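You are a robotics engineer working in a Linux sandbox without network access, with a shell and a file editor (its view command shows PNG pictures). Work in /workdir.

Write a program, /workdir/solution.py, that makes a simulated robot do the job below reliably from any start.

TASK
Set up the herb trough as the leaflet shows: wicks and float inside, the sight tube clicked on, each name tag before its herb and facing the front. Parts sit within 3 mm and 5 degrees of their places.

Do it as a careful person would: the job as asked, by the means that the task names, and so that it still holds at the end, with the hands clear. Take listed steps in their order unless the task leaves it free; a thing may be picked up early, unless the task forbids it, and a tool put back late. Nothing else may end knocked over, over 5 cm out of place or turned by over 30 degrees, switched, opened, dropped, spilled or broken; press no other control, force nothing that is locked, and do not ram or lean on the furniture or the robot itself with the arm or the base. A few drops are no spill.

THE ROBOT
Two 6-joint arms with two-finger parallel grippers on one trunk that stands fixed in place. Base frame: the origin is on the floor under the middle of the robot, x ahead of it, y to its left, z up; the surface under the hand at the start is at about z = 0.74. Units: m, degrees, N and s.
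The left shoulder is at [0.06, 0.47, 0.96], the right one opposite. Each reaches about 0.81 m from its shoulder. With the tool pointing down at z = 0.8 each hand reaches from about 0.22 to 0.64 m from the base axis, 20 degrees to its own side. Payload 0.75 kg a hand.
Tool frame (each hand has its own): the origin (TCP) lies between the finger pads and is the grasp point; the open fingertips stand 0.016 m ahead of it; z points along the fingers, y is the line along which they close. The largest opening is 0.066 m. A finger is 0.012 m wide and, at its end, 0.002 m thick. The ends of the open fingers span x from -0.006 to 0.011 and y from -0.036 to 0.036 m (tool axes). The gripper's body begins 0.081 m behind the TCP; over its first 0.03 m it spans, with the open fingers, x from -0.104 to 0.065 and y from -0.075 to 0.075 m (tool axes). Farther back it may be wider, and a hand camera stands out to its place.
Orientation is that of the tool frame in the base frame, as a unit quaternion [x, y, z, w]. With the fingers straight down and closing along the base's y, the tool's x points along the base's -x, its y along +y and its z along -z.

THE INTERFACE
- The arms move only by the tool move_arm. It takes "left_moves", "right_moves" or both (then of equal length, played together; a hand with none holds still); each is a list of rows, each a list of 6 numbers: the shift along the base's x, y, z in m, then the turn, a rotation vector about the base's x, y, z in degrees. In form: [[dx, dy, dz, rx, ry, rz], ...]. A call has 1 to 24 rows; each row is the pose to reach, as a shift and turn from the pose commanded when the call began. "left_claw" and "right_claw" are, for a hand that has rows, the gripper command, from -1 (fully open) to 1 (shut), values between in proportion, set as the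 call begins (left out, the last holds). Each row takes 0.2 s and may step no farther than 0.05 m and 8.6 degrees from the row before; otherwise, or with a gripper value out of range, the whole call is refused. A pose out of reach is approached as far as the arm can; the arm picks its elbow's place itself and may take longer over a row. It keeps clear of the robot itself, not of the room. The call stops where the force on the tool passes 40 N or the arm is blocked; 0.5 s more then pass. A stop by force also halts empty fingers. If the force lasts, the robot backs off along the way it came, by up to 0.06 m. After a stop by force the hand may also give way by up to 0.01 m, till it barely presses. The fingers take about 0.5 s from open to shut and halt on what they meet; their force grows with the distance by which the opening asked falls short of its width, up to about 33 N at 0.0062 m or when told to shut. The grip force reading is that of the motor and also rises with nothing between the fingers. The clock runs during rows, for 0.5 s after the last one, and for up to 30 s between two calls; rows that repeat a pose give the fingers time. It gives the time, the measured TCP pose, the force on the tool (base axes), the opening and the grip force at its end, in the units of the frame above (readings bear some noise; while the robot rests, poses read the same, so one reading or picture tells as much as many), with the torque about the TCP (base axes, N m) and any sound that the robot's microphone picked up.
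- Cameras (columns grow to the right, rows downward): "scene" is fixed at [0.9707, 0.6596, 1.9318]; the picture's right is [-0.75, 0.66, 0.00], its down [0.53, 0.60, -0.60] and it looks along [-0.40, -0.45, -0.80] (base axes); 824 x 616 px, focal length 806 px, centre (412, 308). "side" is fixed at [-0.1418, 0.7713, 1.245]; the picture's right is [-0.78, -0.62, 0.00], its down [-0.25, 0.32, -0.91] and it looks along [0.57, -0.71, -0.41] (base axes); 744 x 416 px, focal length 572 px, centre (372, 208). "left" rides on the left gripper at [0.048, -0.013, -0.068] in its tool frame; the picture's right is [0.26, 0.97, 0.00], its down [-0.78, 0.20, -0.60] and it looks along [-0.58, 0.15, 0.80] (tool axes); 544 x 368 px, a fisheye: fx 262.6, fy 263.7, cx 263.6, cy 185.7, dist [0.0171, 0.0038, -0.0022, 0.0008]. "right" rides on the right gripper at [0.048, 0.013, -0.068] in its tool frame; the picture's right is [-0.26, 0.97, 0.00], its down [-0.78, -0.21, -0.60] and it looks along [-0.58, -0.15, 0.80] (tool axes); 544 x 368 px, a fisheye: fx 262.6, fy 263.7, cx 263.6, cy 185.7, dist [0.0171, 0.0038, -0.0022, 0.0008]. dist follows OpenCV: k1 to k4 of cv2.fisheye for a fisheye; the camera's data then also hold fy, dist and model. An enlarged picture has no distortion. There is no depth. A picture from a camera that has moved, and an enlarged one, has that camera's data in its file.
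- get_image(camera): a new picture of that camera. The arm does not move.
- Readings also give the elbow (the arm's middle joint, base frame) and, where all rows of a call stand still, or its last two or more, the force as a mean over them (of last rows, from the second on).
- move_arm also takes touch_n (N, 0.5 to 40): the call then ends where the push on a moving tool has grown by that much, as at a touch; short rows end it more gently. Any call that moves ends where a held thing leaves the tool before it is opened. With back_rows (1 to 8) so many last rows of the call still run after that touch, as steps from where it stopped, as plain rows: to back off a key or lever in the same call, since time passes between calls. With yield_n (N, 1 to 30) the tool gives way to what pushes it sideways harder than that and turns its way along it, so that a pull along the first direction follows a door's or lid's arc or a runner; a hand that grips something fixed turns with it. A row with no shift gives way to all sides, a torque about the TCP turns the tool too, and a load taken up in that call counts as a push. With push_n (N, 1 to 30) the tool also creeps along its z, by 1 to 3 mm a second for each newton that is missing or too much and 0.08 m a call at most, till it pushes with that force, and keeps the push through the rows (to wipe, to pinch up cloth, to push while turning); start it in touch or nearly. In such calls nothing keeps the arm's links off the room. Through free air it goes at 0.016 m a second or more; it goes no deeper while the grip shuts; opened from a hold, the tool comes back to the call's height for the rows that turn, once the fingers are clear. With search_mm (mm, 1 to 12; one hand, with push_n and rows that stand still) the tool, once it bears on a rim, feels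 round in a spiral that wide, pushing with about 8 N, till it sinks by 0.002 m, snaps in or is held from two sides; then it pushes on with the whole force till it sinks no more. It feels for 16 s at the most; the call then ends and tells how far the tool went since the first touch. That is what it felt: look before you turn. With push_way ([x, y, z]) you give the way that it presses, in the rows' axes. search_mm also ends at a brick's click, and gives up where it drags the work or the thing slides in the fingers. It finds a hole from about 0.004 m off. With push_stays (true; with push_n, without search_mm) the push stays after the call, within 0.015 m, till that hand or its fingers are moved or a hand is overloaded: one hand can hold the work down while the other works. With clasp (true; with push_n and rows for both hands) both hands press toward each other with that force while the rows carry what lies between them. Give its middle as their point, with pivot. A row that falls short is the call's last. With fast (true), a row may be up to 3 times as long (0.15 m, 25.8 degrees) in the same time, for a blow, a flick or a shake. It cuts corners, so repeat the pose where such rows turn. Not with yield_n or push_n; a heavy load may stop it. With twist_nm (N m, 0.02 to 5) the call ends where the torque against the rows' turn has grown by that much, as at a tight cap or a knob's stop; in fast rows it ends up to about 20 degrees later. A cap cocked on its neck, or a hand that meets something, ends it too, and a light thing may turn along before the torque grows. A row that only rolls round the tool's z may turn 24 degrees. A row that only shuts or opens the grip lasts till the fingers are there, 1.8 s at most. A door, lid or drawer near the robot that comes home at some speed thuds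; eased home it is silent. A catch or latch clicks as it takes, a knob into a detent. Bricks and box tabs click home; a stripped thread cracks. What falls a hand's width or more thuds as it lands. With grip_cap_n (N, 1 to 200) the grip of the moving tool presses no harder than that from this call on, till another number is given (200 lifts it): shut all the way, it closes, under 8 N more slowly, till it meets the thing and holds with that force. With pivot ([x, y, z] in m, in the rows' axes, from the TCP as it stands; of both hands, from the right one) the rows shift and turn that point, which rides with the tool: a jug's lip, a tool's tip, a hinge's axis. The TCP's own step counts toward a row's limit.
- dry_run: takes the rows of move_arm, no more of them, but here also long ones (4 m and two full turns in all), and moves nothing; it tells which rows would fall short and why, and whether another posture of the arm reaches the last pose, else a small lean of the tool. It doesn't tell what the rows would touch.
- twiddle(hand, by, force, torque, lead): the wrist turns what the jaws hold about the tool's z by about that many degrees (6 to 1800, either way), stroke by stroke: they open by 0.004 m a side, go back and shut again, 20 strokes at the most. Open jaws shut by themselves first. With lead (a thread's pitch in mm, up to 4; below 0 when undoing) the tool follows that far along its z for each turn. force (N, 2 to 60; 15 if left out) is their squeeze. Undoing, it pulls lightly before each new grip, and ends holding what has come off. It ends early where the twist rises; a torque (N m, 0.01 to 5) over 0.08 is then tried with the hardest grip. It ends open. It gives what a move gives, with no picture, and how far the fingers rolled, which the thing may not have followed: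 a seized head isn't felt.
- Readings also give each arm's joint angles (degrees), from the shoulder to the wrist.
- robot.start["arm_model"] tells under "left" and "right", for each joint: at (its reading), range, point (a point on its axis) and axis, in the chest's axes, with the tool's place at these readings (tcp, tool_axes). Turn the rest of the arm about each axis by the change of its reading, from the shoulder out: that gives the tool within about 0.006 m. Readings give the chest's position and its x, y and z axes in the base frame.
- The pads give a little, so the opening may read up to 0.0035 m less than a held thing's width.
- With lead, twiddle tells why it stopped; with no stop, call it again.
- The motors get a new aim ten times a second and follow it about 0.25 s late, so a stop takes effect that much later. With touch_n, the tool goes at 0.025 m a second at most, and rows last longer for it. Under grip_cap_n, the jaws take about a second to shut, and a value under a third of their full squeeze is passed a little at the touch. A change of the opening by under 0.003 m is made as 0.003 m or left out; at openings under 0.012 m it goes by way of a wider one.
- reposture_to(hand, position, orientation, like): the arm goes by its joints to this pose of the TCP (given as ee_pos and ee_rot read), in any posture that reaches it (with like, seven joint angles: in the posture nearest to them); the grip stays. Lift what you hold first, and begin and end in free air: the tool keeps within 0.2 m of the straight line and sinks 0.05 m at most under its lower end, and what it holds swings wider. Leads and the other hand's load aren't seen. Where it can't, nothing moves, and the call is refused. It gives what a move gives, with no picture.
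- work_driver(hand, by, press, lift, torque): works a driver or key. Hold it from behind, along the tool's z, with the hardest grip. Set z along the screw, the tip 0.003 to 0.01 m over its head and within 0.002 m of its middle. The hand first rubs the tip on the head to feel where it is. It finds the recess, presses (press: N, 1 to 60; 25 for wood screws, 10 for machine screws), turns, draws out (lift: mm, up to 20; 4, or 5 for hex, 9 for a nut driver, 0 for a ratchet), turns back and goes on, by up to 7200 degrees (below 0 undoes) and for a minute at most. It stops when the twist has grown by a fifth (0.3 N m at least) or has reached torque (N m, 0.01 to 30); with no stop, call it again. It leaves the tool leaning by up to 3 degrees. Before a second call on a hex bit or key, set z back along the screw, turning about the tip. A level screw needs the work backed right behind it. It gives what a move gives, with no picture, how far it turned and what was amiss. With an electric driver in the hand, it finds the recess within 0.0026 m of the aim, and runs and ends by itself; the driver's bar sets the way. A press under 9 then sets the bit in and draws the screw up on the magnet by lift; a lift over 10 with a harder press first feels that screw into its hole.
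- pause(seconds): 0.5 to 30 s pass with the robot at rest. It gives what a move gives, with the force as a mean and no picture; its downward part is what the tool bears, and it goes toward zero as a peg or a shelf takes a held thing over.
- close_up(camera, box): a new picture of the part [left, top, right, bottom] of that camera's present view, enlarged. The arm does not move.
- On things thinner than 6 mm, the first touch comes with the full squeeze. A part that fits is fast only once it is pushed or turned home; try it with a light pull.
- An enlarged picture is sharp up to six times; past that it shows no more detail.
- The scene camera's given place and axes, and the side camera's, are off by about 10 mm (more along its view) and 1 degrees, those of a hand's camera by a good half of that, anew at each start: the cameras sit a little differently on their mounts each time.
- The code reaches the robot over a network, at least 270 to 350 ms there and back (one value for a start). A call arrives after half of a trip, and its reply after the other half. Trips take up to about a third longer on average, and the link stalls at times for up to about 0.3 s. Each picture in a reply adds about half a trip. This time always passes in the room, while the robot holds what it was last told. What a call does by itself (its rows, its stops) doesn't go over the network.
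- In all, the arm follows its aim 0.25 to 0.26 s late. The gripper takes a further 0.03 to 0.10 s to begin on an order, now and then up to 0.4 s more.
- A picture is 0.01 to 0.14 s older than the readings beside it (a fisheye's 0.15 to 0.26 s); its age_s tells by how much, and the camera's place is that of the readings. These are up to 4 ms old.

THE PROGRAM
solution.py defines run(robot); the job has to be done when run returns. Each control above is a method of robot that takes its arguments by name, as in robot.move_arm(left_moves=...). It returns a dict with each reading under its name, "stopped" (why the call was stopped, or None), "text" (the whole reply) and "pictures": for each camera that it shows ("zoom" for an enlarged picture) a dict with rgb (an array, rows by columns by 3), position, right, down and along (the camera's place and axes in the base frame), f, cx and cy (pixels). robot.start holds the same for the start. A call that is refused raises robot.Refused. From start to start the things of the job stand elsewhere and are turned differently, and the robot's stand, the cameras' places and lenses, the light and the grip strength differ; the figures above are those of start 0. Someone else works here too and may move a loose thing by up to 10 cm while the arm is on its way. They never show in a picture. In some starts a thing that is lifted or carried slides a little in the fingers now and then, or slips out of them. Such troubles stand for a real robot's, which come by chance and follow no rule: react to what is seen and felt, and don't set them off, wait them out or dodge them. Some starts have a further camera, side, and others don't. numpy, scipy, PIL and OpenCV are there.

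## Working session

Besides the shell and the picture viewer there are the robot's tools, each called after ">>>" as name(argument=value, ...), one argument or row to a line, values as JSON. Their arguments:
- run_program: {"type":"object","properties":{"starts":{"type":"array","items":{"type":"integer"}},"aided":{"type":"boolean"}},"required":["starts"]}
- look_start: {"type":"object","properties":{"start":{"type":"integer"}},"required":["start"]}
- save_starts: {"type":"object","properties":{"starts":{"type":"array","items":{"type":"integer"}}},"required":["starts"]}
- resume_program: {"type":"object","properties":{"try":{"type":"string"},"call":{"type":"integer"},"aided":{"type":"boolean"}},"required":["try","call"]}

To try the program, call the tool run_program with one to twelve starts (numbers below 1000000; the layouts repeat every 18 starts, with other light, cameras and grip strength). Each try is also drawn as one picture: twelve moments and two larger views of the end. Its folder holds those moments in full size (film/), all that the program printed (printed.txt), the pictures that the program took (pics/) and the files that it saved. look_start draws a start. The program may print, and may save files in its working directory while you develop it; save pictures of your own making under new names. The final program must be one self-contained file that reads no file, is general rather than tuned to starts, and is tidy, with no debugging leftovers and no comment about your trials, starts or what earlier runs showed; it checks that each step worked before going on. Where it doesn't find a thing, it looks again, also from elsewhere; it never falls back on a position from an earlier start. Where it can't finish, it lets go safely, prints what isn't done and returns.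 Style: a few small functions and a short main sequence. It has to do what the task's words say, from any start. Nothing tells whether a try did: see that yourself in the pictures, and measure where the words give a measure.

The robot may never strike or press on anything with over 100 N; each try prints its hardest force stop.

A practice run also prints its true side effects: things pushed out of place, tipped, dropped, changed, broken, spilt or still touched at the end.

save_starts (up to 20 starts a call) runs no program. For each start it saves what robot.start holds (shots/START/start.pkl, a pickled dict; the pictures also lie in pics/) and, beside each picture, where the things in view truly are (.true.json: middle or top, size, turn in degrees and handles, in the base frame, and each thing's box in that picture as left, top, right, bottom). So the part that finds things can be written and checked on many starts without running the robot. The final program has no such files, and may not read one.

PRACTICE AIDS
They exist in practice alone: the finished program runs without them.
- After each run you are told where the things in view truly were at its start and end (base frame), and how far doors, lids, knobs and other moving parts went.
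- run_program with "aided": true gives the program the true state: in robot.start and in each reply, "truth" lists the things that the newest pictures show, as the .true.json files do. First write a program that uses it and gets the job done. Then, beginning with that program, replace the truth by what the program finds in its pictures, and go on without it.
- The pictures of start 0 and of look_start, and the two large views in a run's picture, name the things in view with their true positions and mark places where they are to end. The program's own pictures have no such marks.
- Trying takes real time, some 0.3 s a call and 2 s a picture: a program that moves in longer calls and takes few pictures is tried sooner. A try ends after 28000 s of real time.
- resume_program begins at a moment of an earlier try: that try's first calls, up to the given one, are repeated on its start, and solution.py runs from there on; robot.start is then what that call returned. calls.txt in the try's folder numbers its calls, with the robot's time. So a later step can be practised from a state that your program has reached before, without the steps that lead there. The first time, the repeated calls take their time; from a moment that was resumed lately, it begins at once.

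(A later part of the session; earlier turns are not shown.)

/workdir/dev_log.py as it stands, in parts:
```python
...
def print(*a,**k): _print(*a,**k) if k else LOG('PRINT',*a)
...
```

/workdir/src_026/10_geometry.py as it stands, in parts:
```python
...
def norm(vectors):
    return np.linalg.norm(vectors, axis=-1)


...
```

>>> run_program(
  starts=[200,201,202,203,204,205,206,207,208,209,210,211],
)

```text
start 200: the program ran to its end; ended at 1090 s after 593 calls; force stops 0; side effects: none; picture: runs/026_start200/film.png
truly, at the start (base frame, m): herb trough middle [0.516, -0.025, 0.777], turned -89.0 degrees; trough deck middle [0.522, 0.347, 0.768], turned -3.0 degrees; basil pot middle [0.61, -0.421, 0.806], turned -41.0 degrees; basil name tag middle [0.61, -0.26, 0.769], turned -90.0 degrees; wick stick middle [0.329, 0.294, 0.746], turned -99.0 degrees; chives pot middle [0.362, -0.378, 0.806], turned -100.0 degrees; chives name tag middle [0.505, -0.26, 0.769], turned -90.0 degrees; wick stick middle [0.415, -0.028, 0.761], turned 9.0 degrees; sage pot middle [0.527, -0.531, 0.797], turned -86.0 degrees; sage name tag middle [0.4, -0.26, 0.769], turned -90.0 degrees; wick stick middle [0.341, 0.035, 0.761], turned 108.0 degrees; gauge float middle [0.582, 0.196, 0.793], turned -39.0 degrees; sight tube middle [0.636, 0.212, 0.774], turned 87.0 degrees; herb pot board middle [0.505, -0.32, 0.752], turned -90.0 degrees
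truly, at the end (base frame, m): herb trough middle [0.52, -0.02, 0.777], turned -89.0 degrees; trough deck middle [0.519, -0.019, 0.809], turned -89.0 degrees; basil pot middle [0.532, 0.08, 0.834], turned 177.0 degrees; basil name tag middle [0.477, 0.081, 0.818], turned -89.0 degrees; wick stick middle [0.533, 0.081, 0.766], turned 94.0 degrees; chives pot middle [0.534, 0.001, 0.834], turned 40.0 degrees; chives name tag middle [0.479, 0.001, 0.818], turned -90.0 degrees; wick stick middle [0.533, 0.001, 0.766], turned 56.0 degrees; sage pot middle [0.533, -0.079, 0.834], turned 49.0 degrees; sage name tag middle [0.48, -0.08, 0.818], turned -88.0 degrees; wick stick middle [0.534, -0.079, 0.766], turned 61.0 degrees; gauge float middle [0.543, -0.137, 0.789], turned -90.0 degrees; sight tube middle [0.543, -0.137, 0.838], turned 165.0 degrees; red sock middle [0.508, 0.525, 0.759], its own corners (two of the hem, then the upper outer ends) [[0.585, 0.537, 0.747], [0.481, 0.544, 0.741], [0.499, 0.512, 0.741], [0.496, 0.466, 0.743]], the middle of its top edge [0.533, 0.539, 0.797], 34% lying open; herb pot board middle [0.505, -0.319, 0.752], turned -90.0 degrees; trough deck board middle [0.52, 0.292, 0.752], turned -93.0 degrees
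The herb trough is set up.

start 201: the program ran to its end; ended at 823 s after 483 calls; force stops 0; side effects: none; picture: runs/026_start201/film.png
truly, at the start (base frame, m): herb trough middle [0.437, -0.016, 0.777], turned -92.0 degrees; trough deck middle [0.413, 0.368, 0.768], turned 4.0 degrees; basil pot middle [0.548, -0.483, 0.797], turned -158.0 degrees; basil name tag middle [0.513, -0.262, 0.769], turned -88.0 degrees; wick stick middle [0.24, 0.077, 0.761], turned -113.0 degrees; chives pot middle [0.293, -0.01, 0.797], turned -57.0 degrees; chives name tag middle [0.408, -0.265, 0.769], turned -88.0 degrees; wick stick middle [0.346, 0.151, 0.761], turned -4.0 degrees; sage pot middle [0.29, -0.406, 0.806], turned 160.0 degrees; sage name tag middle [0.303, -0.268, 0.769], turned -88.0 degrees; wick stick middle [0.583, 0.283, 0.77], turned -93.0 degrees; gauge float middle [0.465, 0.254, 0.793], turned -141.0 degrees; sight tube middle [0.542, 0.246, 0.774], turned 94.0 degrees; trough deck board middle [0.417, 0.313, 0.752], turned -86.0 degrees; herb pot board middle [0.41, -0.325, 0.752], turned -88.0 degrees; herb trough leaflet middle [0.715, -0.03, 0.873], turned -89.0 degrees
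truly, at the end (base frame, m): herb trough middle [0.438, -0.015, 0.777], turned -92.0 degrees; trough deck middle [0.438, -0.015, 0.809], turned -92.0 degrees; basil pot middle [0.456, 0.086, 0.834], turned -55.0 degrees; basil name tag middle [0.401, 0.086, 0.818], turned -91.0 degrees; wick stick middle [0.45, -0.075, 0.766], turned 98.0 degrees; chives pot middle [0.454, 0.006, 0.834], turned -62.0 degrees; chives name tag middle [0.399, 0.007, 0.818], turned -92.0 degrees; wick stick middle [0.453, 0.005, 0.766], turned -60.0 degrees; sage pot middle [0.451, -0.074, 0.834], turned 159.0 degrees; sage name tag middle [0.396, -0.073, 0.818], turned -91.0 degrees; wick stick middle [0.455, 0.085, 0.766], turned -111.0 degrees; gauge float middle [0.457, -0.134, 0.789], turned -155.0 degrees; sight tube middle [0.456, -0.133, 0.838], turned 21.0 degrees; red sock middle [0.408, 0.526, 0.759], its own corners (two of the hem, then the upper outer ends) [[0.484, 0.537, 0.747], [0.381, 0.544, 0.741], [0.399, 0.513, 0.741], [0.396, 0.466, 0.743]], the middle of its top edge [0.433, 0.539, 0.797], 34% lying open; herb pot board middle [0.409, -0.326, 0.752], turned -88.0 degrees; trough deck board middle [0.417, 0.313, 0.752], turned -86.0 degrees
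The herb trough is set up.

start 202: the program ran to its end; ended at 832 s after 446 calls; force stops 0; side effects: none; picture: runs/026_start202/film.png
truly, at the start (base frame, m): herb trough middle [0.499, -0.056, 0.777], turned -88.0 degrees; trough deck middle [0.475, 0.309, 0.768], turned -2.0 degrees; basil pot middle [0.401, -0.332, 0.806], turned 101.0 degrees; basil name tag middle [0.555, -0.311, 0.769], turned -86.0 degrees; wick stick middle [0.306, -0.021, 0.761], turned 164.0 degrees; chives pot middle [0.574, -0.41, 0.806], turned -65.0 degrees; chives name tag middle [0.45, -0.319, 0.769], turned -86.0 degrees; wick stick middle [0.37, -0.045, 0.761], turned 109.0 degrees; sage pot middle [0.467, -0.485, 0.806], turned 3.0 degrees; sage name tag middle [0.346, -0.327, 0.769], turned -86.0 degrees; wick stick middle [0.372, 0.166, 0.77], turned 160.0 degrees; gauge float middle [0.516, 0.164, 0.793], turned -163.0 degrees; sight tube middle [0.589, 0.174, 0.774], turned 88.0 degrees; herb pot board middle [0.455, -0.379, 0.752], turned -86.0 degrees; trough deck board middle [0.472, 0.254, 0.752], turned -92.0 degrees; herb trough leaflet middle [0.763, -0.075, 0.873], turned -92.0 degrees
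truly, at the end (base frame, m): herb trough middle [0.499, -0.054, 0.777], turned -88.0 degrees; trough deck middle [0.5, -0.053, 0.809], turned -88.0 degrees; basil pot middle [0.512, 0.048, 0.834], turned -118.0 degrees; basil name tag middle [0.457, 0.046, 0.818], turned -88.0 degrees; wick stick middle [0.515, -0.114, 0.766], turned -21.0 degrees; chives pot middle [0.514, -0.032, 0.834], turned 58.0 degrees; chives name tag middle [0.459, -0.034, 0.818], turned -89.0 degrees; wick stick middle [0.513, -0.033, 0.766], turned 75.0 degrees; sage pot middle [0.516, -0.113, 0.834], turned 156.0 degrees; sage name tag middle [0.462, -0.114, 0.818], turned -88.0 degrees; wick stick middle [0.511, 0.047, 0.766], turned 170.0 degrees; gauge float middle [0.525, -0.171, 0.789], turned -8.0 degrees; sight tube middle [0.525, -0.171, 0.838], turned 83.0 degrees; red sock middle [0.458, 0.475, 0.759], its own corners (two of the hem, then the upper outer ends) [[0.535, 0.487, 0.747], [0.431, 0.494, 0.741], [0.449, 0.462, 0.741], [0.446, 0.416, 0.743]], the middle of its top edge [0.483, 0.489, 0.797], 34% lying open; herb pot board middle [0.455, -0.379, 0.752], turned -86.0 degrees; trough deck board middle [0.472, 0.254, 0.752], turned -92.0 degrees
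The herb trough is set up.

start 203: the program ran to its end; ended at 1343 s after 678 calls; force stops 0; side effects: none; picture: runs/026_start203/film.png
truly, at the start (base frame, m): herb trough middle [0.54, -0.004, 0.777], turned -87.0 degrees; trough deck middle [0.483, 0.358, 0.768], turned 1.0 degrees; basil pot middle [0.696, -0.068, 0.769], turned -18.0 degrees; basil name tag middle [0.611, -0.255, 0.769], turned -86.0 degrees; wick stick middle [0.35, 0.074, 0.761], turned -71.0 degrees; chives pot middle [0.385, -0.098, 0.797], turned -85.0 degrees; chives name tag middle [0.506, -0.262, 0.769], turned -86.0 degrees; wick stick middle [0.506, 0.192, 0.77], turned 66.0 degrees; sage pot middle [0.661, -0.568, 0.769], turned -173.0 degrees; sage name tag middle [0.401, -0.269, 0.769], turned -86.0 degrees; wick stick middle [0.373, 0.142, 0.761], turned 145.0 degrees; gauge float middle [0.534, 0.229, 0.793], turned 91.0 degrees; sight tube middle [0.604, 0.23, 0.774], turned 91.0 degrees; trough deck board middle [0.483, 0.303, 0.752], turned -89.0 degrees; herb pot board middle [0.51, -0.322, 0.752], turned -86.0 degrees
truly, at the end (base frame, m): herb trough middle [0.523, 0.002, 0.777], turned -85.0 degrees; trough deck middle [0.524, 0.003, 0.809], turned -85.0 degrees; basil pot middle [0.528, 0.103, 0.834], turned 178.0 degrees; basil name tag middle [0.475, 0.098, 0.818], turned -84.0 degrees; wick stick middle [0.543, -0.056, 0.766], turned -67.0 degrees; chives pot middle [0.536, 0.025, 0.834], turned 32.0 degrees; chives name tag middle [0.482, 0.019, 0.818], turned -84.0 degrees; wick stick middle [0.528, 0.103, 0.766], turned 83.0 degrees; sage pot middle [0.544, -0.056, 0.834], turned -9.0 degrees; sage name tag middle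 [0.49, -0.061, 0.818], turned -84.0 degrees; wick stick middle [0.536, 0.024, 0.766], turned 1.0 degrees; gauge float middle [0.556, -0.113, 0.789], turned -38.0 degrees; sight tube middle [0.557, -0.113, 0.838], turned 85.0 degrees; trough deck board middle [0.483, 0.303, 0.752], turned -89.0 degrees; herb pot board middle [0.51, -0.322, 0.752], turned -86.0 degrees; red sock middle [0.508, 0.525, 0.759], its own corners (two of the hem, then the upper outer ends) [[0.585, 0.537, 0.747], [0.481, 0.544, 0.741], [0.499, 0.512, 0.741], [0.496, 0.466, 0.743]], the middle of its top edge [0.533, 0.539, 0.797], 34% lying open
Trying again: the basil pot slides in the fingers.
The herb trough is set up.

start 204: the program ran to its end; ended at 921 s after 530 calls; force stops 0; side effects: none; picture: runs/026_start204/film.png
truly, at the start (base frame, m): herb trough middle [0.493, -0.026, 0.777], turned -88.0 degrees; trough deck middle [0.467, 0.361, 0.768], turned 0.0 degrees; basil pot middle [0.613, -0.165, 0.797], turned -18.0 degrees; basil name tag middle [0.555, -0.262, 0.769], turned -89.0 degrees; wick stick middle [0.556, 0.264, 0.77], turned 95.0 degrees; chives pot middle [0.511, -0.445, 0.806], turned 10.0 degrees; chives name tag middle [0.45, -0.263, 0.769], turned -89.0 degrees; wick stick middle [0.614, 0.07, 0.761], turned 25.0 degrees; sage pot middle [0.368, -0.424, 0.806], turned 34.0 degrees; sage name tag middle [0.345, -0.265, 0.769], turned -89.0 degrees; wick stick middle [0.638, 0.121, 0.761], turned -103.0 degrees; gauge float middle [0.516, 0.231, 0.793], turned 90.0 degrees; sight tube middle [0.586, 0.23, 0.774], turned 90.0 degrees; herb pot board middle [0.451, -0.323, 0.752], turned -89.0 degrees; trough deck board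 middle [0.467, 0.306, 0.752], turned -90.0 degrees; herb trough leaflet middle [0.761, -0.016, 0.873], turned -90.0 degrees
truly, at the end (base frame, m): herb trough middle [0.468, -0.029, 0.777], turned -89.0 degrees; trough deck middle [0.469, -0.028, 0.809], turned -88.0 degrees; basil pot middle [0.48, 0.073, 0.834], turned -40.0 degrees; basil name tag middle [0.425, 0.071, 0.818], turned -88.0 degrees; wick stick middle [0.484, -0.088, 0.766], turned 31.0 degrees; chives pot middle [0.483, -0.007, 0.834], turned 132.0 degrees; chives name tag middle [0.428, -0.009, 0.818], turned -89.0 degrees; wick stick middle [0.482, -0.008, 0.766], turned 3.0 degrees; sage pot middle [0.485, -0.087, 0.834], turned -134.0 degrees; sage name tag middle [0.43, -0.089, 0.818], turned -88.0 degrees; wick stick middle [0.48, 0.072, 0.766], turned -67.0 degrees; gauge float middle [0.493, -0.146, 0.789], turned 180.0 degrees; sight tube middle [0.494, -0.145, 0.838], turned 117.0 degrees; herb pot board middle [0.451, -0.323, 0.752], turned -89.0 degrees; red sock middle [0.458, 0.525, 0.759], its own corners (two of the hem, then the upper outer ends) [[0.535, 0.537, 0.747], [0.431, 0.544, 0.741], [0.449, 0.512, 0.741], [0.446, 0.466, 0.743]], the middle of its top edge [0.483, 0.539, 0.797], 34% lying open; trough deck board middle [0.467, 0.306, 0.752], turned -90.0 degrees
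The herb trough is set up.

start 205: the program ran to its end; ended at 961 s after 512 calls; force stops 0; side effects: none; picture: runs/026_start205/film.png
truly, at the start (base frame, m): herb trough middle [0.487, -0.061, 0.777], turned -89.0 degrees; trough deck middle [0.474, 0.307, 0.768], turned 168.0 degrees; basil pot middle [0.582, -0.495, 0.806], turned 59.0 degrees; basil name tag middle [0.565, -0.314, 0.769], turned -95.0 degrees; wick stick middle [0.293, -0.114, 0.761], turned -29.0 degrees; chives pot middle [0.445, -0.621, 0.769], turned 172.0 degrees; chives name tag middle [0.461, -0.305, 0.769], turned -95.0 degrees; wick stick middle [0.381, -0.108, 0.761], turned 31.0 degrees; sage pot middle [0.309, -0.468, 0.806], turned -9.0 degrees; sage name tag middle [0.356, -0.297, 0.769], turned -95.0 degrees; wick stick middle [0.363, 0.028, 0.761], turned 53.0 degrees; gauge float middle [0.513, 0.165, 0.793], turned 64.0 degrees; sight tube middle [0.558, 0.172, 0.774], turned 53.0 degrees; herb pot board middle [0.456, -0.365, 0.752], turned -95.0 degrees; trough deck board middle [0.451, 0.242, 0.752], turned -93.0 degrees; serviette middle [0.713, -0.389, 0.76], its own corners [[0.642, -0.425, 0.751], [0.669, -0.319, 0.758], [0.671, -0.336, 0.757], [0.787, -0.485, 0.741]], 25% lying open
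truly, at the end (base frame, m): herb trough middle [0.485, -0.063, 0.777], turned -90.0 degrees; trough deck middle [0.485, -0.063, 0.809], turned -90.0 degrees; basil pot middle [0.499, 0.036, 0.834], turned 165.0 degrees; basil name tag middle [0.445, 0.037, 0.818], turned -90.0 degrees; wick stick middle [0.5, -0.123, 0.766], turned -44.0 degrees; chives pot middle [0.5, -0.042, 0.834], turned -81.0 degrees; chives name tag middle [0.446, -0.043, 0.818], turned -90.0 degrees; wick stick middle [0.498, 0.037, 0.766], turned 97.0 degrees; sage pot middle [0.501, -0.124, 0.834], turned -84.0 degrees; sage name tag middle [0.445, -0.124, 0.818], turned -90.0 degrees; wick stick middle [0.499, -0.042, 0.766], turned 39.0 degrees; gauge float middle [0.508, -0.181, 0.789], turned -177.0 degrees; sight tube middle [0.508, -0.181, 0.838], turned 69.0 degrees; red sock middle [0.458, 0.475, 0.759], its own corners (two of the hem, then the upper outer ends) [[0.535, 0.487, 0.747], [0.431, 0.494, 0.741], [0.449, 0.462, 0.741], [0.446, 0.416, 0.743]], the middle of its top edge [0.483, 0.489, 0.797], 34% lying open; herb pot board middle [0.456, -0.365, 0.752], turned -95.0 degrees; trough deck board middle [0.442, 0.243, 0.752], turned -93.0 degrees
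The herb trough is set up.

start 206: the program ran to its end; ended at 797 s after 452 calls; force stops 0; side effects: none; picture: runs/026_start206/film.png
truly, at the start (base frame, m): herb trough middle [0.444, -0.053, 0.777], turned -90.0 degrees; trough deck middle [0.405, 0.305, 0.768], turned 0.0 degrees; basil pot middle [0.481, -0.474, 0.806], turned 0.0 degrees; basil name tag middle [0.508, -0.326, 0.769], turned -94.0 degrees; wick stick middle [0.289, -0.089, 0.761], turned -27.0 degrees; chives pot middle [0.347, -0.356, 0.806], turned -93.0 degrees; chives name tag middle [0.403, -0.318, 0.769], turned -94.0 degrees; wick stick middle [0.57, 0.061, 0.761], turned 111.0 degrees; sage pot middle [0.305, -0.545, 0.797], turned 74.0 degrees; sage name tag middle [0.299, -0.311, 0.769], turned -94.0 degrees; wick stick middle [0.304, -0.045, 0.761], turned 25.0 degrees; gauge float middle [0.455, 0.175, 0.793], turned 90.0 degrees; sight tube middle [0.512, 0.183, 0.774], turned -85.0 degrees; herb pot board middle [0.399, -0.378, 0.752], turned -94.0 degrees; trough deck board middle [0.405, 0.25, 0.752], turned -90.0 degrees; herb trough leaflet middle [0.705, -0.045, 0.873], turned -90.0 degrees
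truly, at the end (base frame, m): herb trough middle [0.446, -0.051, 0.777], turned -90.0 degrees; trough deck middle [0.447, -0.05, 0.809], turned -90.0 degrees; basil pot middle [0.462, 0.05, 0.834], turned 108.0 degrees; basil name tag middle [0.407, 0.05, 0.818], turned -90.0 degrees; wick stick middle [0.461, -0.111, 0.766], turned -3.0 degrees; chives pot middle [0.462, -0.03, 0.834], turned 16.0 degrees; chives name tag middle [0.408, -0.03, 0.818], turned -90.0 degrees; wick stick middle [0.461, 0.049, 0.766], turned -176.0 degrees; sage pot middle [0.462, -0.11, 0.834], turned 99.0 degrees; sage name tag middle [0.408, -0.11, 0.818], turned -90.0 degrees; wick stick middle [0.461, -0.031, 0.766], turned -56.0 degrees; gauge float middle [0.469, -0.169, 0.789], turned 160.0 degrees; sight tube middle [0.47, -0.168, 0.838], turned 101.0 degrees; red sock middle [0.408, 0.475, 0.759], its own corners (two of the hem, then the upper outer ends) [[0.485, 0.487, 0.747], [0.381, 0.494, 0.741], [0.399, 0.462, 0.741], [0.396, 0.416, 0.743]], the middle of its top edge [0.433, 0.489, 0.797], 34% lying open; herb pot board middle [0.399, -0.378, 0.752], turned -94.0 degrees; trough deck board middle [0.405, 0.25, 0.752], turned -90.0 degrees
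The herb trough is set up.

start 207: the program ran to its end; ended at 1038 s after 550 calls; force stops 0; side effects: none; picture: runs/026_start207/film.png
truly, at the start (base frame, m): herb trough middle [0.552, 0.005, 0.777], turned -92.0 degrees; trough deck middle [0.505, 0.355, 0.768], turned 0.0 degrees; basil pot middle [0.569, -0.349, 0.806], turned 23.0 degrees; basil name tag middle [0.625, -0.264, 0.769], turned -90.0 degrees; wick stick middle [0.467, 0.247, 0.77], turned 74.0 degrees; chives pot middle [0.489, -0.501, 0.797], turned 20.0 degrees; chives name tag middle [0.52, -0.264, 0.769], turned -90.0 degrees; wick stick middle [0.423, 0.061, 0.761], turned -144.0 degrees; sage pot middle [0.35, -0.103, 0.797], turned 61.0 degrees; sage name tag middle [0.415, -0.264, 0.769], turned -90.0 degrees; wick stick middle [0.647, 0.18, 0.77], turned -3.0 degrees; gauge float middle [0.555, 0.225, 0.793], turned 90.0 degrees; sight tube middle [0.625, 0.225, 0.774], turned 90.0 degrees; trough deck board middle [0.505, 0.3, 0.752], turned -90.0 degrees; herb pot board middle [0.52, -0.324, 0.752], turned -90.0 degrees
truly, at the end (base frame, m): herb trough middle [0.544, 0.011, 0.777], turned -89.0 degrees; trough deck middle [0.544, 0.011, 0.809], turned -89.0 degrees; basil pot middle [0.557, 0.111, 0.834], turned 34.0 degrees; basil name tag middle [0.502, 0.11, 0.818], turned -90.0 degrees; wick stick middle [0.558, 0.031, 0.766], turned -70.0 degrees; chives pot middle [0.558, 0.031, 0.834], turned 138.0 degrees; chives name tag middle [0.504, 0.031, 0.818], turned -89.0 degrees; wick stick middle [0.56, -0.049, 0.766], turned -112.0 degrees; sage pot middle [0.56, -0.048, 0.834], turned -54.0 degrees; sage name tag middle [0.505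, -0.05, 0.818], turned -89.0 degrees; wick stick middle [0.556, 0.111, 0.766], turned 59.0 degrees; gauge float middle [0.568, -0.107, 0.789], turned 162.0 degrees; sight tube middle [0.569, -0.106, 0.838], turned 53.0 degrees; red sock middle [0.508, 0.526, 0.759], its own corners (two of the hem, then the upper outer ends) [[0.584, 0.537, 0.747], [0.481, 0.544, 0.741], [0.499, 0.513, 0.741], [0.496, 0.466, 0.743]], the middle of its top edge [0.533, 0.539, 0.797], 34% lying open; herb pot board middle [0.52, -0.324, 0.752], turned -90.0 degrees; trough deck board middle [0.505, 0.3, 0.752], turned -90.0 degrees
The herb trough is set up.

start 208: the program ran to its end; ended at 964 s after 529 calls; force stops 0; side effects: none; picture: runs/026_start208/film.png
truly, at the start (base frame, m): herb trough middle [0.488, -0.008, 0.777], turned -89.0 degrees; trough deck middle [0.431, 0.391, 0.768], turned 177.0 degrees; basil pot middle [0.597, -0.287, 0.806], turned -94.0 degrees; basil name tag middle [0.552, -0.28, 0.769], turned -95.0 degrees; wick stick middle [0.343, 0.068, 0.761], turned -27.0 degrees; chives pot middle [0.437, -0.485, 0.797], turned -138.0 degrees; chives name tag middle [0.447, -0.271, 0.769], turned -95.0 degrees; wick stick middle [0.579, 0.049, 0.761], turned -125.0 degrees; sage pot middle [0.309, -0.398, 0.806], turned 9.0 degrees; sage name tag middle [0.342, -0.262, 0.769], turned -95.0 degrees; wick stick middle [0.34, 0.103, 0.761], turned -135.0 degrees; gauge float middle [0.505, 0.225, 0.793], turned 90.0 degrees; sight tube middle [0.575, 0.225, 0.774], turned 90.0 degrees; herb pot board middle [0.442, -0.33, 0.752], turned -95.0 degrees; trough deck board middle [0.455, 0.3, 0.752], turned -90.0 degrees; herb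 trough leaflet middle [0.746, -0.035, 0.873], turned -91.0 degrees
truly, at the end (base frame, m): herb trough middle [0.472, -0.01, 0.777], turned -89.0 degrees; trough deck middle [0.472, -0.009, 0.809], turned -89.0 degrees; basil pot middle [0.485, 0.092, 0.834], turned -26.0 degrees; basil name tag middle [0.43, 0.089, 0.818], turned -89.0 degrees; wick stick middle [0.486, 0.01, 0.766], turned 58.0 degrees; chives pot middle [0.486, 0.011, 0.834], turned 49.0 degrees; chives name tag middle [0.432, 0.01, 0.818], turned -89.0 degrees; sage pot middle [0.487, -0.069, 0.834], turned -120.0 degrees; sage name tag middle [0.434, -0.07, 0.818], turned -89.0 degrees; wick stick middle [0.487, -0.07, 0.766], turned 175.0 degrees; gauge float middle [0.496, -0.128, 0.789], turned -99.0 degrees; sight tube middle [0.497, -0.127, 0.838], turned -115.0 degrees; herb pot board middle [0.441, -0.33, 0.752], turned -95.0 degrees; red sock middle [0.458, 0.525, 0.759], its own corners (two of the hem, then the upper outer ends) [[0.535, 0.537, 0.747], [0.431, 0.544, 0.741], [0.449, 0.512, 0.741], [0.446, 0.466, 0.743]], the middle of its top edge [0.483, 0.539, 0.797], 34% lying open; trough deck board middle [0.455, 0.3, 0.752], turned -90.0 degrees
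The herb trough is set up.

start 209: the program ran to its end; ended at 831 s after 493 calls; force stops 0; side effects: none; picture: runs/026_start209/film.png
truly, at the start (base frame, m): herb trough middle [0.484, -0.071, 0.777], turned -95.0 degrees; trough deck middle [0.471, 0.319, 0.768], turned 0.0 degrees; basil pot middle [0.685, -0.546, 0.797], turned -180.0 degrees; basil name tag middle [0.56, -0.31, 0.769], turned -90.0 degrees; wick stick middle [0.273, -0.013, 0.761], turned 95.0 degrees; chives pot middle [0.455, -0.581, 0.797], turned -53.0 degrees; chives name tag middle [0.455, -0.31, 0.769], turned -90.0 degrees; wick stick middle [0.628, 0.105, 0.761], turned -20.0 degrees; sage pot middle [0.3, -0.154, 0.797], turned -86.0 degrees; sage name tag middle [0.35, -0.31, 0.769], turned -90.0 degrees; wick stick middle [0.311, 0.065, 0.761], turned -37.0 degrees; gauge float middle [0.52, 0.189, 0.793], turned 90.0 degrees; sight tube middle [0.587, 0.176, 0.774], turned -95.0 degrees; trough deck board middle [0.471, 0.264, 0.752], turned -90.0 degrees; herb pot board middle [0.455, -0.37, 0.752], turned -90.0 degrees; herb trough leaflet middle [0.763, -0.068, 0.873], turned -92.0 degrees
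truly, at the end (base frame, m): herb trough middle [0.486, -0.071, 0.777], turned -95.0 degrees; trough deck middle [0.487, -0.07, 0.809], turned -95.0 degrees; basil pot middle [0.509, 0.029, 0.834], turned -101.0 degrees; basil name tag middle [0.455, 0.033, 0.818], turned -95.0 degrees; wick stick middle [0.495, -0.131, 0.766], turned 114.0 degrees; chives pot middle [0.503, -0.051, 0.834], turned 119.0 degrees; chives name tag middle [0.449, -0.047, 0.818], turned -95.0 degrees; wick stick middle [0.508, 0.028, 0.766], turned 10.0 degrees; sage pot middle [0.496, -0.131, 0.834], turned -18.0 degrees; sage name tag middle [0.441, -0.126, 0.818], turned -95.0 degrees; wick stick middle [0.502, -0.052, 0.766], turned -128.0 degrees; gauge float middle [0.498, -0.19, 0.789], turned 79.0 degrees; sight tube middle [0.499, -0.19, 0.838], turned -107.0 degrees; red sock middle [0.458, 0.476, 0.759], its own corners (two of the hem, then the upper outer ends) [[0.534, 0.487, 0.747], [0.431, 0.494, 0.741], [0.449, 0.463, 0.741], [0.446, 0.416, 0.743]], the middle of its top edge [0.483, 0.489, 0.797], 34% lying open; herb pot board middle [0.455, -0.37, 0.752], turned -90.0 degrees; trough deck board middle [0.471, 0.264, 0.752], turned -90.0 degrees
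The herb trough is set up.

start 210: the program ran to its end; ended at 1133 s after 629 calls; force stops 0; side effects: none; picture: runs/026_start210/film.png
truly, at the start (base frame, m): herb trough middle [0.538, -0.017, 0.777], turned -96.0 degrees; trough deck middle [0.499, 0.36, 0.768], turned -2.0 degrees; basil pot middle [0.65, -0.348, 0.806], turned -90.0 degrees; basil name tag middle [0.61, -0.26, 0.769], turned -90.0 degrees; wick stick middle [0.508, 0.166, 0.761], turned 43.0 degrees; chives pot middle [0.693, -0.063, 0.769], turned -4.0 degrees; chives name tag middle [0.505, -0.26, 0.769], turned -90.0 degrees; wick stick middle [0.459, 0.203, 0.77], turned 106.0 degrees; sage pot middle [0.564, -0.484, 0.797], turned -134.0 degrees; sage name tag middle [0.4, -0.26, 0.769], turned -90.0 degrees; wick stick middle [0.425, -0.06, 0.761], turned -18.0 degrees; gauge float middle [0.525, 0.217, 0.793], turned -19.0 degrees; sight tube middle [0.615, 0.227, 0.774], turned 88.0 degrees; herb pot board middle [0.505, -0.32, 0.752], turned -90.0 degrees; trough deck board middle [0.497, 0.305, 0.752], turned -92.0 degrees
truly, at the end (base frame, m): herb trough middle [0.507, -0.023, 0.777], turned -98.0 degrees; trough deck middle [0.507, -0.022, 0.809], turned -98.0 degrees; basil pot middle [0.534, 0.075, 0.834], turned -47.0 degrees; basil name tag middle [0.481, 0.082, 0.818], turned -97.0 degrees; wick stick middle [0.534, 0.074, 0.766], turned 142.0 degrees; chives pot middle [0.524, -0.004, 0.834], turned 2.0 degrees; chives name tag middle [0.47, 0.004, 0.818], turned -98.0 degrees; wick stick middle [0.523, -0.005, 0.766], turned 72.0 degrees; sage pot middle [0.513, -0.083, 0.834], turned -23.0 degrees; sage name tag middle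 [0.459, -0.076, 0.818], turned -97.0 degrees; gauge float middle [0.513, -0.142, 0.789], turned -2.0 degrees; sight tube middle [0.512, -0.142, 0.838], turned 99.0 degrees; herb pot board middle [0.505, -0.32, 0.752], turned -90.0 degrees; trough deck board middle [0.497, 0.305, 0.752], turned -92.0 degrees; red sock middle [0.508, 0.526, 0.759], its own corners (two of the hem, then the upper outer ends) [[0.584, 0.537, 0.747], [0.481, 0.544, 0.741], [0.499, 0.513, 0.741], [0.496, 0.466, 0.743]], the middle of its top edge [0.533, 0.539, 0.797], 34% lying open
The herb trough is set up.

start 211: the program ran to its end; ended at 969 s after 567 calls; force stops 0; side effects: none; picture: runs/026_start211/film.png
truly, at the start (base frame, m): herb trough middle [0.538, -0.017, 0.777], turned -90.0 degrees; trough deck middle [0.485, 0.355, 0.768], turned 2.0 degrees; basil pot middle [0.463, -0.293, 0.806], turned -1.0 degrees; basil name tag middle [0.613, -0.254, 0.769], turned -90.0 degrees; wick stick middle [0.381, 0.054, 0.761], turned 135.0 degrees; chives pot middle [0.565, -0.495, 0.797], turned -174.0 degrees; chives name tag middle [0.508, -0.254, 0.769], turned -90.0 degrees; wick stick middle [0.449, 0.008, 0.761], turned 170.0 degrees; sage pot middle [0.374, -0.433, 0.806], turned 10.0 degrees; sage name tag middle [0.403, -0.255, 0.769], turned -90.0 degrees; wick stick middle [0.364, 0.175, 0.77], turned -64.0 degrees; gauge float middle [0.534, 0.207, 0.793], turned 70.0 degrees; sight tube middle [0.61, 0.23, 0.774], turned 92.0 degrees; herb pot board middle [0.508, -0.314, 0.752], turned -90.0 degrees; trough deck board middle [0.487, 0.301, 0.752], turned -88.0 degrees
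truly, at the end (base frame, m): herb trough middle [0.542, -0.018, 0.777], turned -90.0 degrees; trough deck middle [0.54, -0.018, 0.809], turned -90.0 degrees; basil pot middle [0.555, 0.082, 0.834], turned -104.0 degrees; basil name tag middle [0.5, 0.083, 0.818], turned -90.0 degrees; wick stick middle [0.555, 0.002, 0.766], turned 153.0 degrees; chives pot middle [0.555, 0.002, 0.834], turned -77.0 degrees; chives name tag middle [0.5, 0.002, 0.818], turned -90.0 degrees; wick stick middle [0.555, 0.081, 0.766], turned -177.0 degrees; sage pot middle [0.555, -0.077, 0.834], turned 133.0 degrees; sage name tag middle [0.5, -0.078, 0.818], turned -90.0 degrees; wick stick middle [0.555, -0.078, 0.766], turned -117.0 degrees; gauge float middle [0.563, -0.136, 0.789], turned 131.0 degrees; sight tube middle [0.562, -0.136, 0.838], turned 111.0 degrees; trough deck board middle [0.487, 0.301, 0.752], turned -88.0 degrees; red sock middle [0.508, 0.526, 0.759], its own corners (two of the hem, then the upper outer ends) [[0.584, 0.537, 0.747], [0.481, 0.544, 0.741], [0.499, 0.513, 0.741], [0.496, 0.466, 0.743]], the middle of its top edge [0.533, 0.539, 0.797], 34% lying open; herb pot board middle [0.509, -0.314, 0.752], turned -90.0 degrees
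The herb trough is set up.
```

```bash
cd /workdir && cat > chk2.py <<'E'
# end poses as reported (x y yaw): trough; deck; 3 pots; 3 tags; float; tube; wicks
import numpy as np
D={
200:"520 -20 -89;519 -19 -89;532 80;534 1;533 -79;477 81 -89;479 1 -90;480 -80 -88;543 -137;543 -137;533 81;533 1;534 -79",
201:"438 -15 -92;438 -15 -92;456 86;454 6;451 -74;401 86 -91;399 7 -92;396 -73 -91;457 -134;456 -133;450 -75;453 5;455 85",
202:"499 -54 -88;500 -53 -88;512 48;514 -32;516 -113;457 46 -88;459 -34 -89;462 -114 -88;525 -171;525 -171;515 -114;513 -33;511 47",
203:"523 2 -85;524 3 -85;528 103;536 25;544 -56;475 98 -84;482 19 -84;490 -61 -84;556 -113;557 -113;543 -56;528 103;536 24",
204:"468 -29 -89;469 -28 -88;480 73;483 -7;485 -87;425 71 -88;428 -9 -89;430 -89 -88;493 -146;494 -145;484 -88;482 -8;480 72",
205:"485 -63 -90;485 -63 -90;499 36;500 -42;501 -124;445 37 -90;446 -43 -90;445 -124 -90;508 -181;508 -181;500 -123;498 37;499 -42",
206:"446 -51 -90;447 -50 -90;462 50;462 -30;462 -110;407 50 -90;408 -30 -90;408 -110 -90;469 -169;470 -168;461 -111;461 49;461 -31",
207:"544 11 -89;544 11 -89;557 111;558 31;560 -48;502 110 -90;504 31 -89;505 -50 -89;568 -107;569 -106;558 31;560 -49;556 111",
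208:"472 -10 -89;472 -9 -89;485 92;486 11;487 -69;430 89 -89;432 10 -89;434 -70 -89;496 -128;497 -127;486 10;487 -70",
209:"486 -71 -95;487 -70 -95;509 29;503 -51;496 -131;455 33 -95;449 -47 -95;441 -126 -95;498 -190;499 -190;495 -131;508 28;502 -52",
210:"507 -23 -98;507 -22 -98;534 75;524 -4;513 -83;481 82 -97;470 4 -98;459 -76 -97;513 -142;512 -142;534 74;523 -5",
211:"542 -18 -90;540 -18 -90;555 82;555 2;555 -77;500 83 -90;500 2 -90;500 -78 -90;563 -136;562 -136;555 2;555 81;555 -78"}
P=[(-100,14.5),(-20,14.5),(60,14.5)];T=[(x,-40) for x,_ in P];G=[(118,22)]
want=[[(0,0)],*[[p] for p in P],*[[t] for t in T],G,G,P,P,P]
for s,t in D.items():
    r=[list(map(float,e.split())) for e in t.split(';')];a=np.radians(r[0][2]);R=np.array([[np.cos(a),-np.sin(a)],[np.sin(a),np.cos(a)]])
    e=[np.linalg.norm((np.array(p[:2])-r[0][:2])@R-w,axis=1).min() for p,w in zip(r[1:],want)]
    print(s,'max off %.1f mm'%max(e),'max yaw %d'%max(abs(p[2]-r[0][2]) for p in r if len(p)>2))
E
python3 chk2.py; ls runs/026_start208 runs/026_start208/film; ls runs/026_start208/pics | wc -l; head -c 600 runs/026_start208/calls.txt; for s in $(seq 200 211); do echo $s $(grep -c -i "thud" runs/026_start$s/calls.txt) $(grep -c -i "snap\|click" runs/026_start$s/calls.txt); done; cat mont.py
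```

```text
200 max off 2.6 mm max yaw 1
201 max off 1.7 mm max yaw 1
202 max off 2.5 mm max yaw 1
203 max off 1.9 mm max yaw 1
204 max off 2.5 mm max yaw 1
205 max off 1.8 mm max yaw 0
206 max off 2.2 mm max yaw 0
207 max off 1.1 mm max yaw 1
208 max off 1.8 mm max yaw 0
209 max off 1.7 mm max yaw 0
210 max off 1.6 mm max yaw 1
211 max off 2.2 mm max yaw 0
runs/026_start208:
calls.txt
film
film.png
pics
printed.txt
solution.py

runs/026_start208/film:
00_0s.png
01_26s.png
02_69s.png
03_99s.png
04_178s.png
05_225s.png
06_322s.png
07_399s.png
08_552s.png
09_681s.png
10_888s.png
11_964s.png
256
1 4.1 s move_arm
2 6.3 s move_arm
3 8.2 s move_arm
4 8.5 s close_up
5 10.8 s move_arm
6 11.2 s close_up
7 13.5 s move_arm
8 13.8 s close_up
9 16.6 s move_arm
10 17.0 s close_up
11 19.1 s move_arm
12 19.5 s close_up
13 22.3 s move_arm
14 22.6 s close_up
15 26.0 s move_arm
16 26.3 s close_up
17 28.7 s move_arm
18 29.0 s close_up
19 32.8 s move_arm
20 33.2 s close_up
21 37.4 s move_arm
22 37.7 s close_up
23 40.5 s move_arm
24 40.8 s close_up
25 43.1 s move_arm
26 43.5 s close_up
27 49.1 s move_arm
28 49.4 s close_up
29 53.0 s move_arm
30 53.3 s close_up
31 56.1 s move_arm
32 57.9 s move_arm
33 58200 0 0
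201 0 0
202 0 0
203 0 0
204 0 0
205 0 0
206 0 0
207 0 0
208 0 0
209 0 0
210 0 0
211 0 0
import sys,numpy as np,cv2
from PIL import Image
def mont(ims,cols,out,w=None,labels=None):
    ims=[np.array(Image.open(i).convert('RGB')) if isinstance(i,str) else i for i in ims]
    if w: ims=[cv2.resize(i,(w,int(i.shape[0]*w/i.shape[1])),interpolation=cv2.INTER_AREA if w<i.shape[1] else cv2.INTER_CUBIC) for i in ims]
    H=max(i.shape[0] for i in ims);W=max(i.shape[1] for i in ims)
    rows=-(-len(ims)//cols)
    M=np.zeros((rows*H,cols*W,3),np.uint8)
    for k,i in enumerate(ims):
        M[k//cols*H:k//cols*H+i.shape[0],k%cols*W:k%cols*W+i.shape[1]]=i
        if labels: cv2.putText(M,str(labels[k]),(k%cols*W+3,k//cols*H+14),0,0.5,(0,255,255),1)
    Image.fromarray(M).save(out)
if __name__=='__main__':
    mont(sys.argv[4:],int(sys.argv[2]),sys.argv[1],int(sys.argv[3]) or None,[s.split('/')[-1][:-4] for s in sys.argv[4:]])
```

View /workdir/runs/026_start203/film.png

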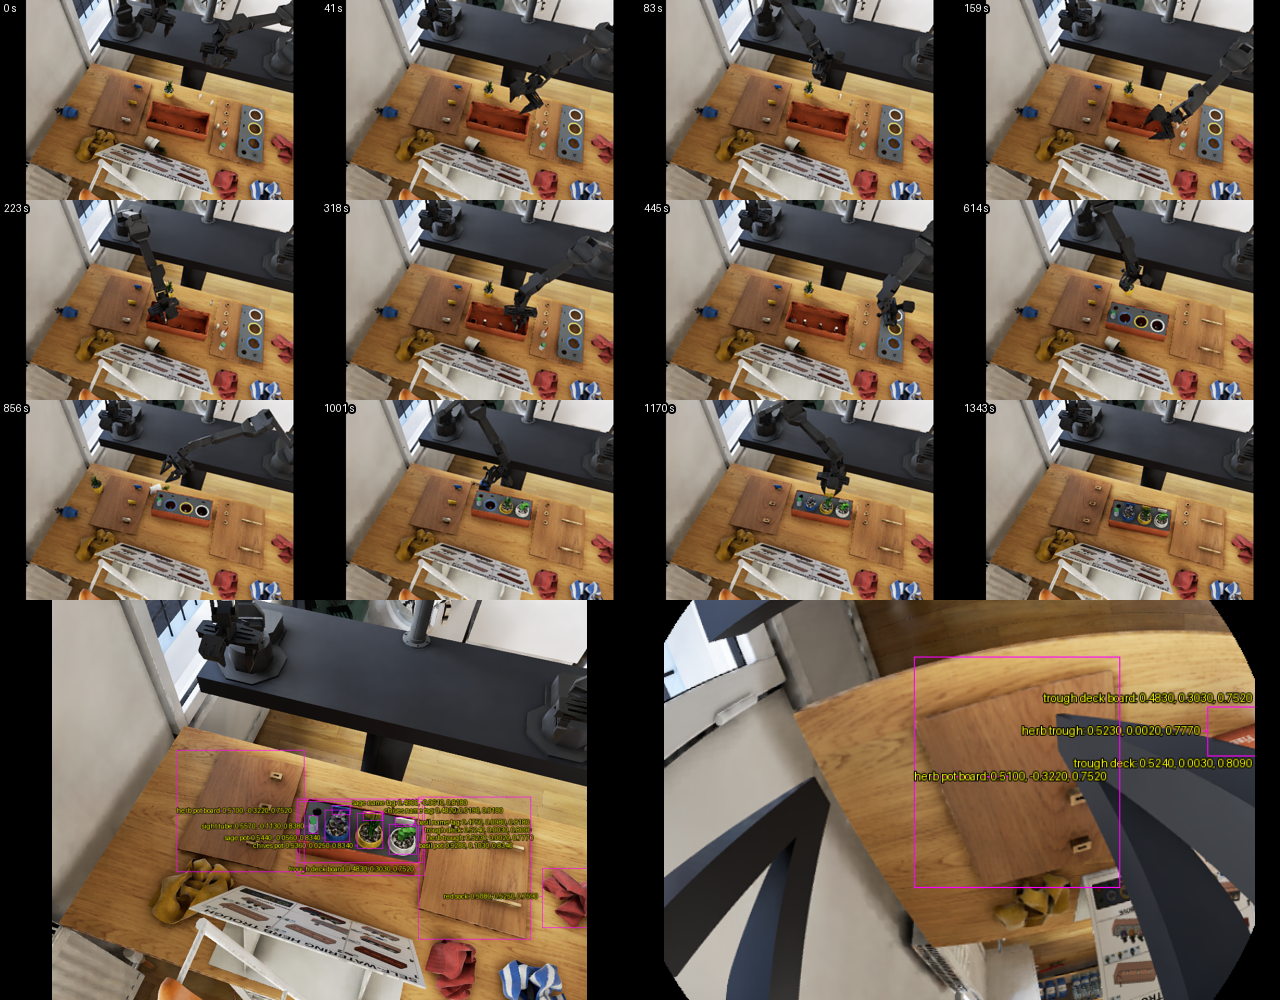

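```bash
cd /workdir && python3 mont.py v/e1.png 4 380 $(for s in $(seq 200 211); do ls runs/026_start$s/pics/*.png | tail -2 | head -1; done); for s in 208 210; do ls runs/026_start$s/pics/*.png | wc -l; done; python3 mont.py v/e2.png 8 200 $(ls runs/026_start208/pics/*.png | sed -n '66,105p');  python3 mont.py v/e3.png 8 200 $(ls runs/026_start210/pics/*.png | tail -60 | head -40)
```

```text
128
148
```

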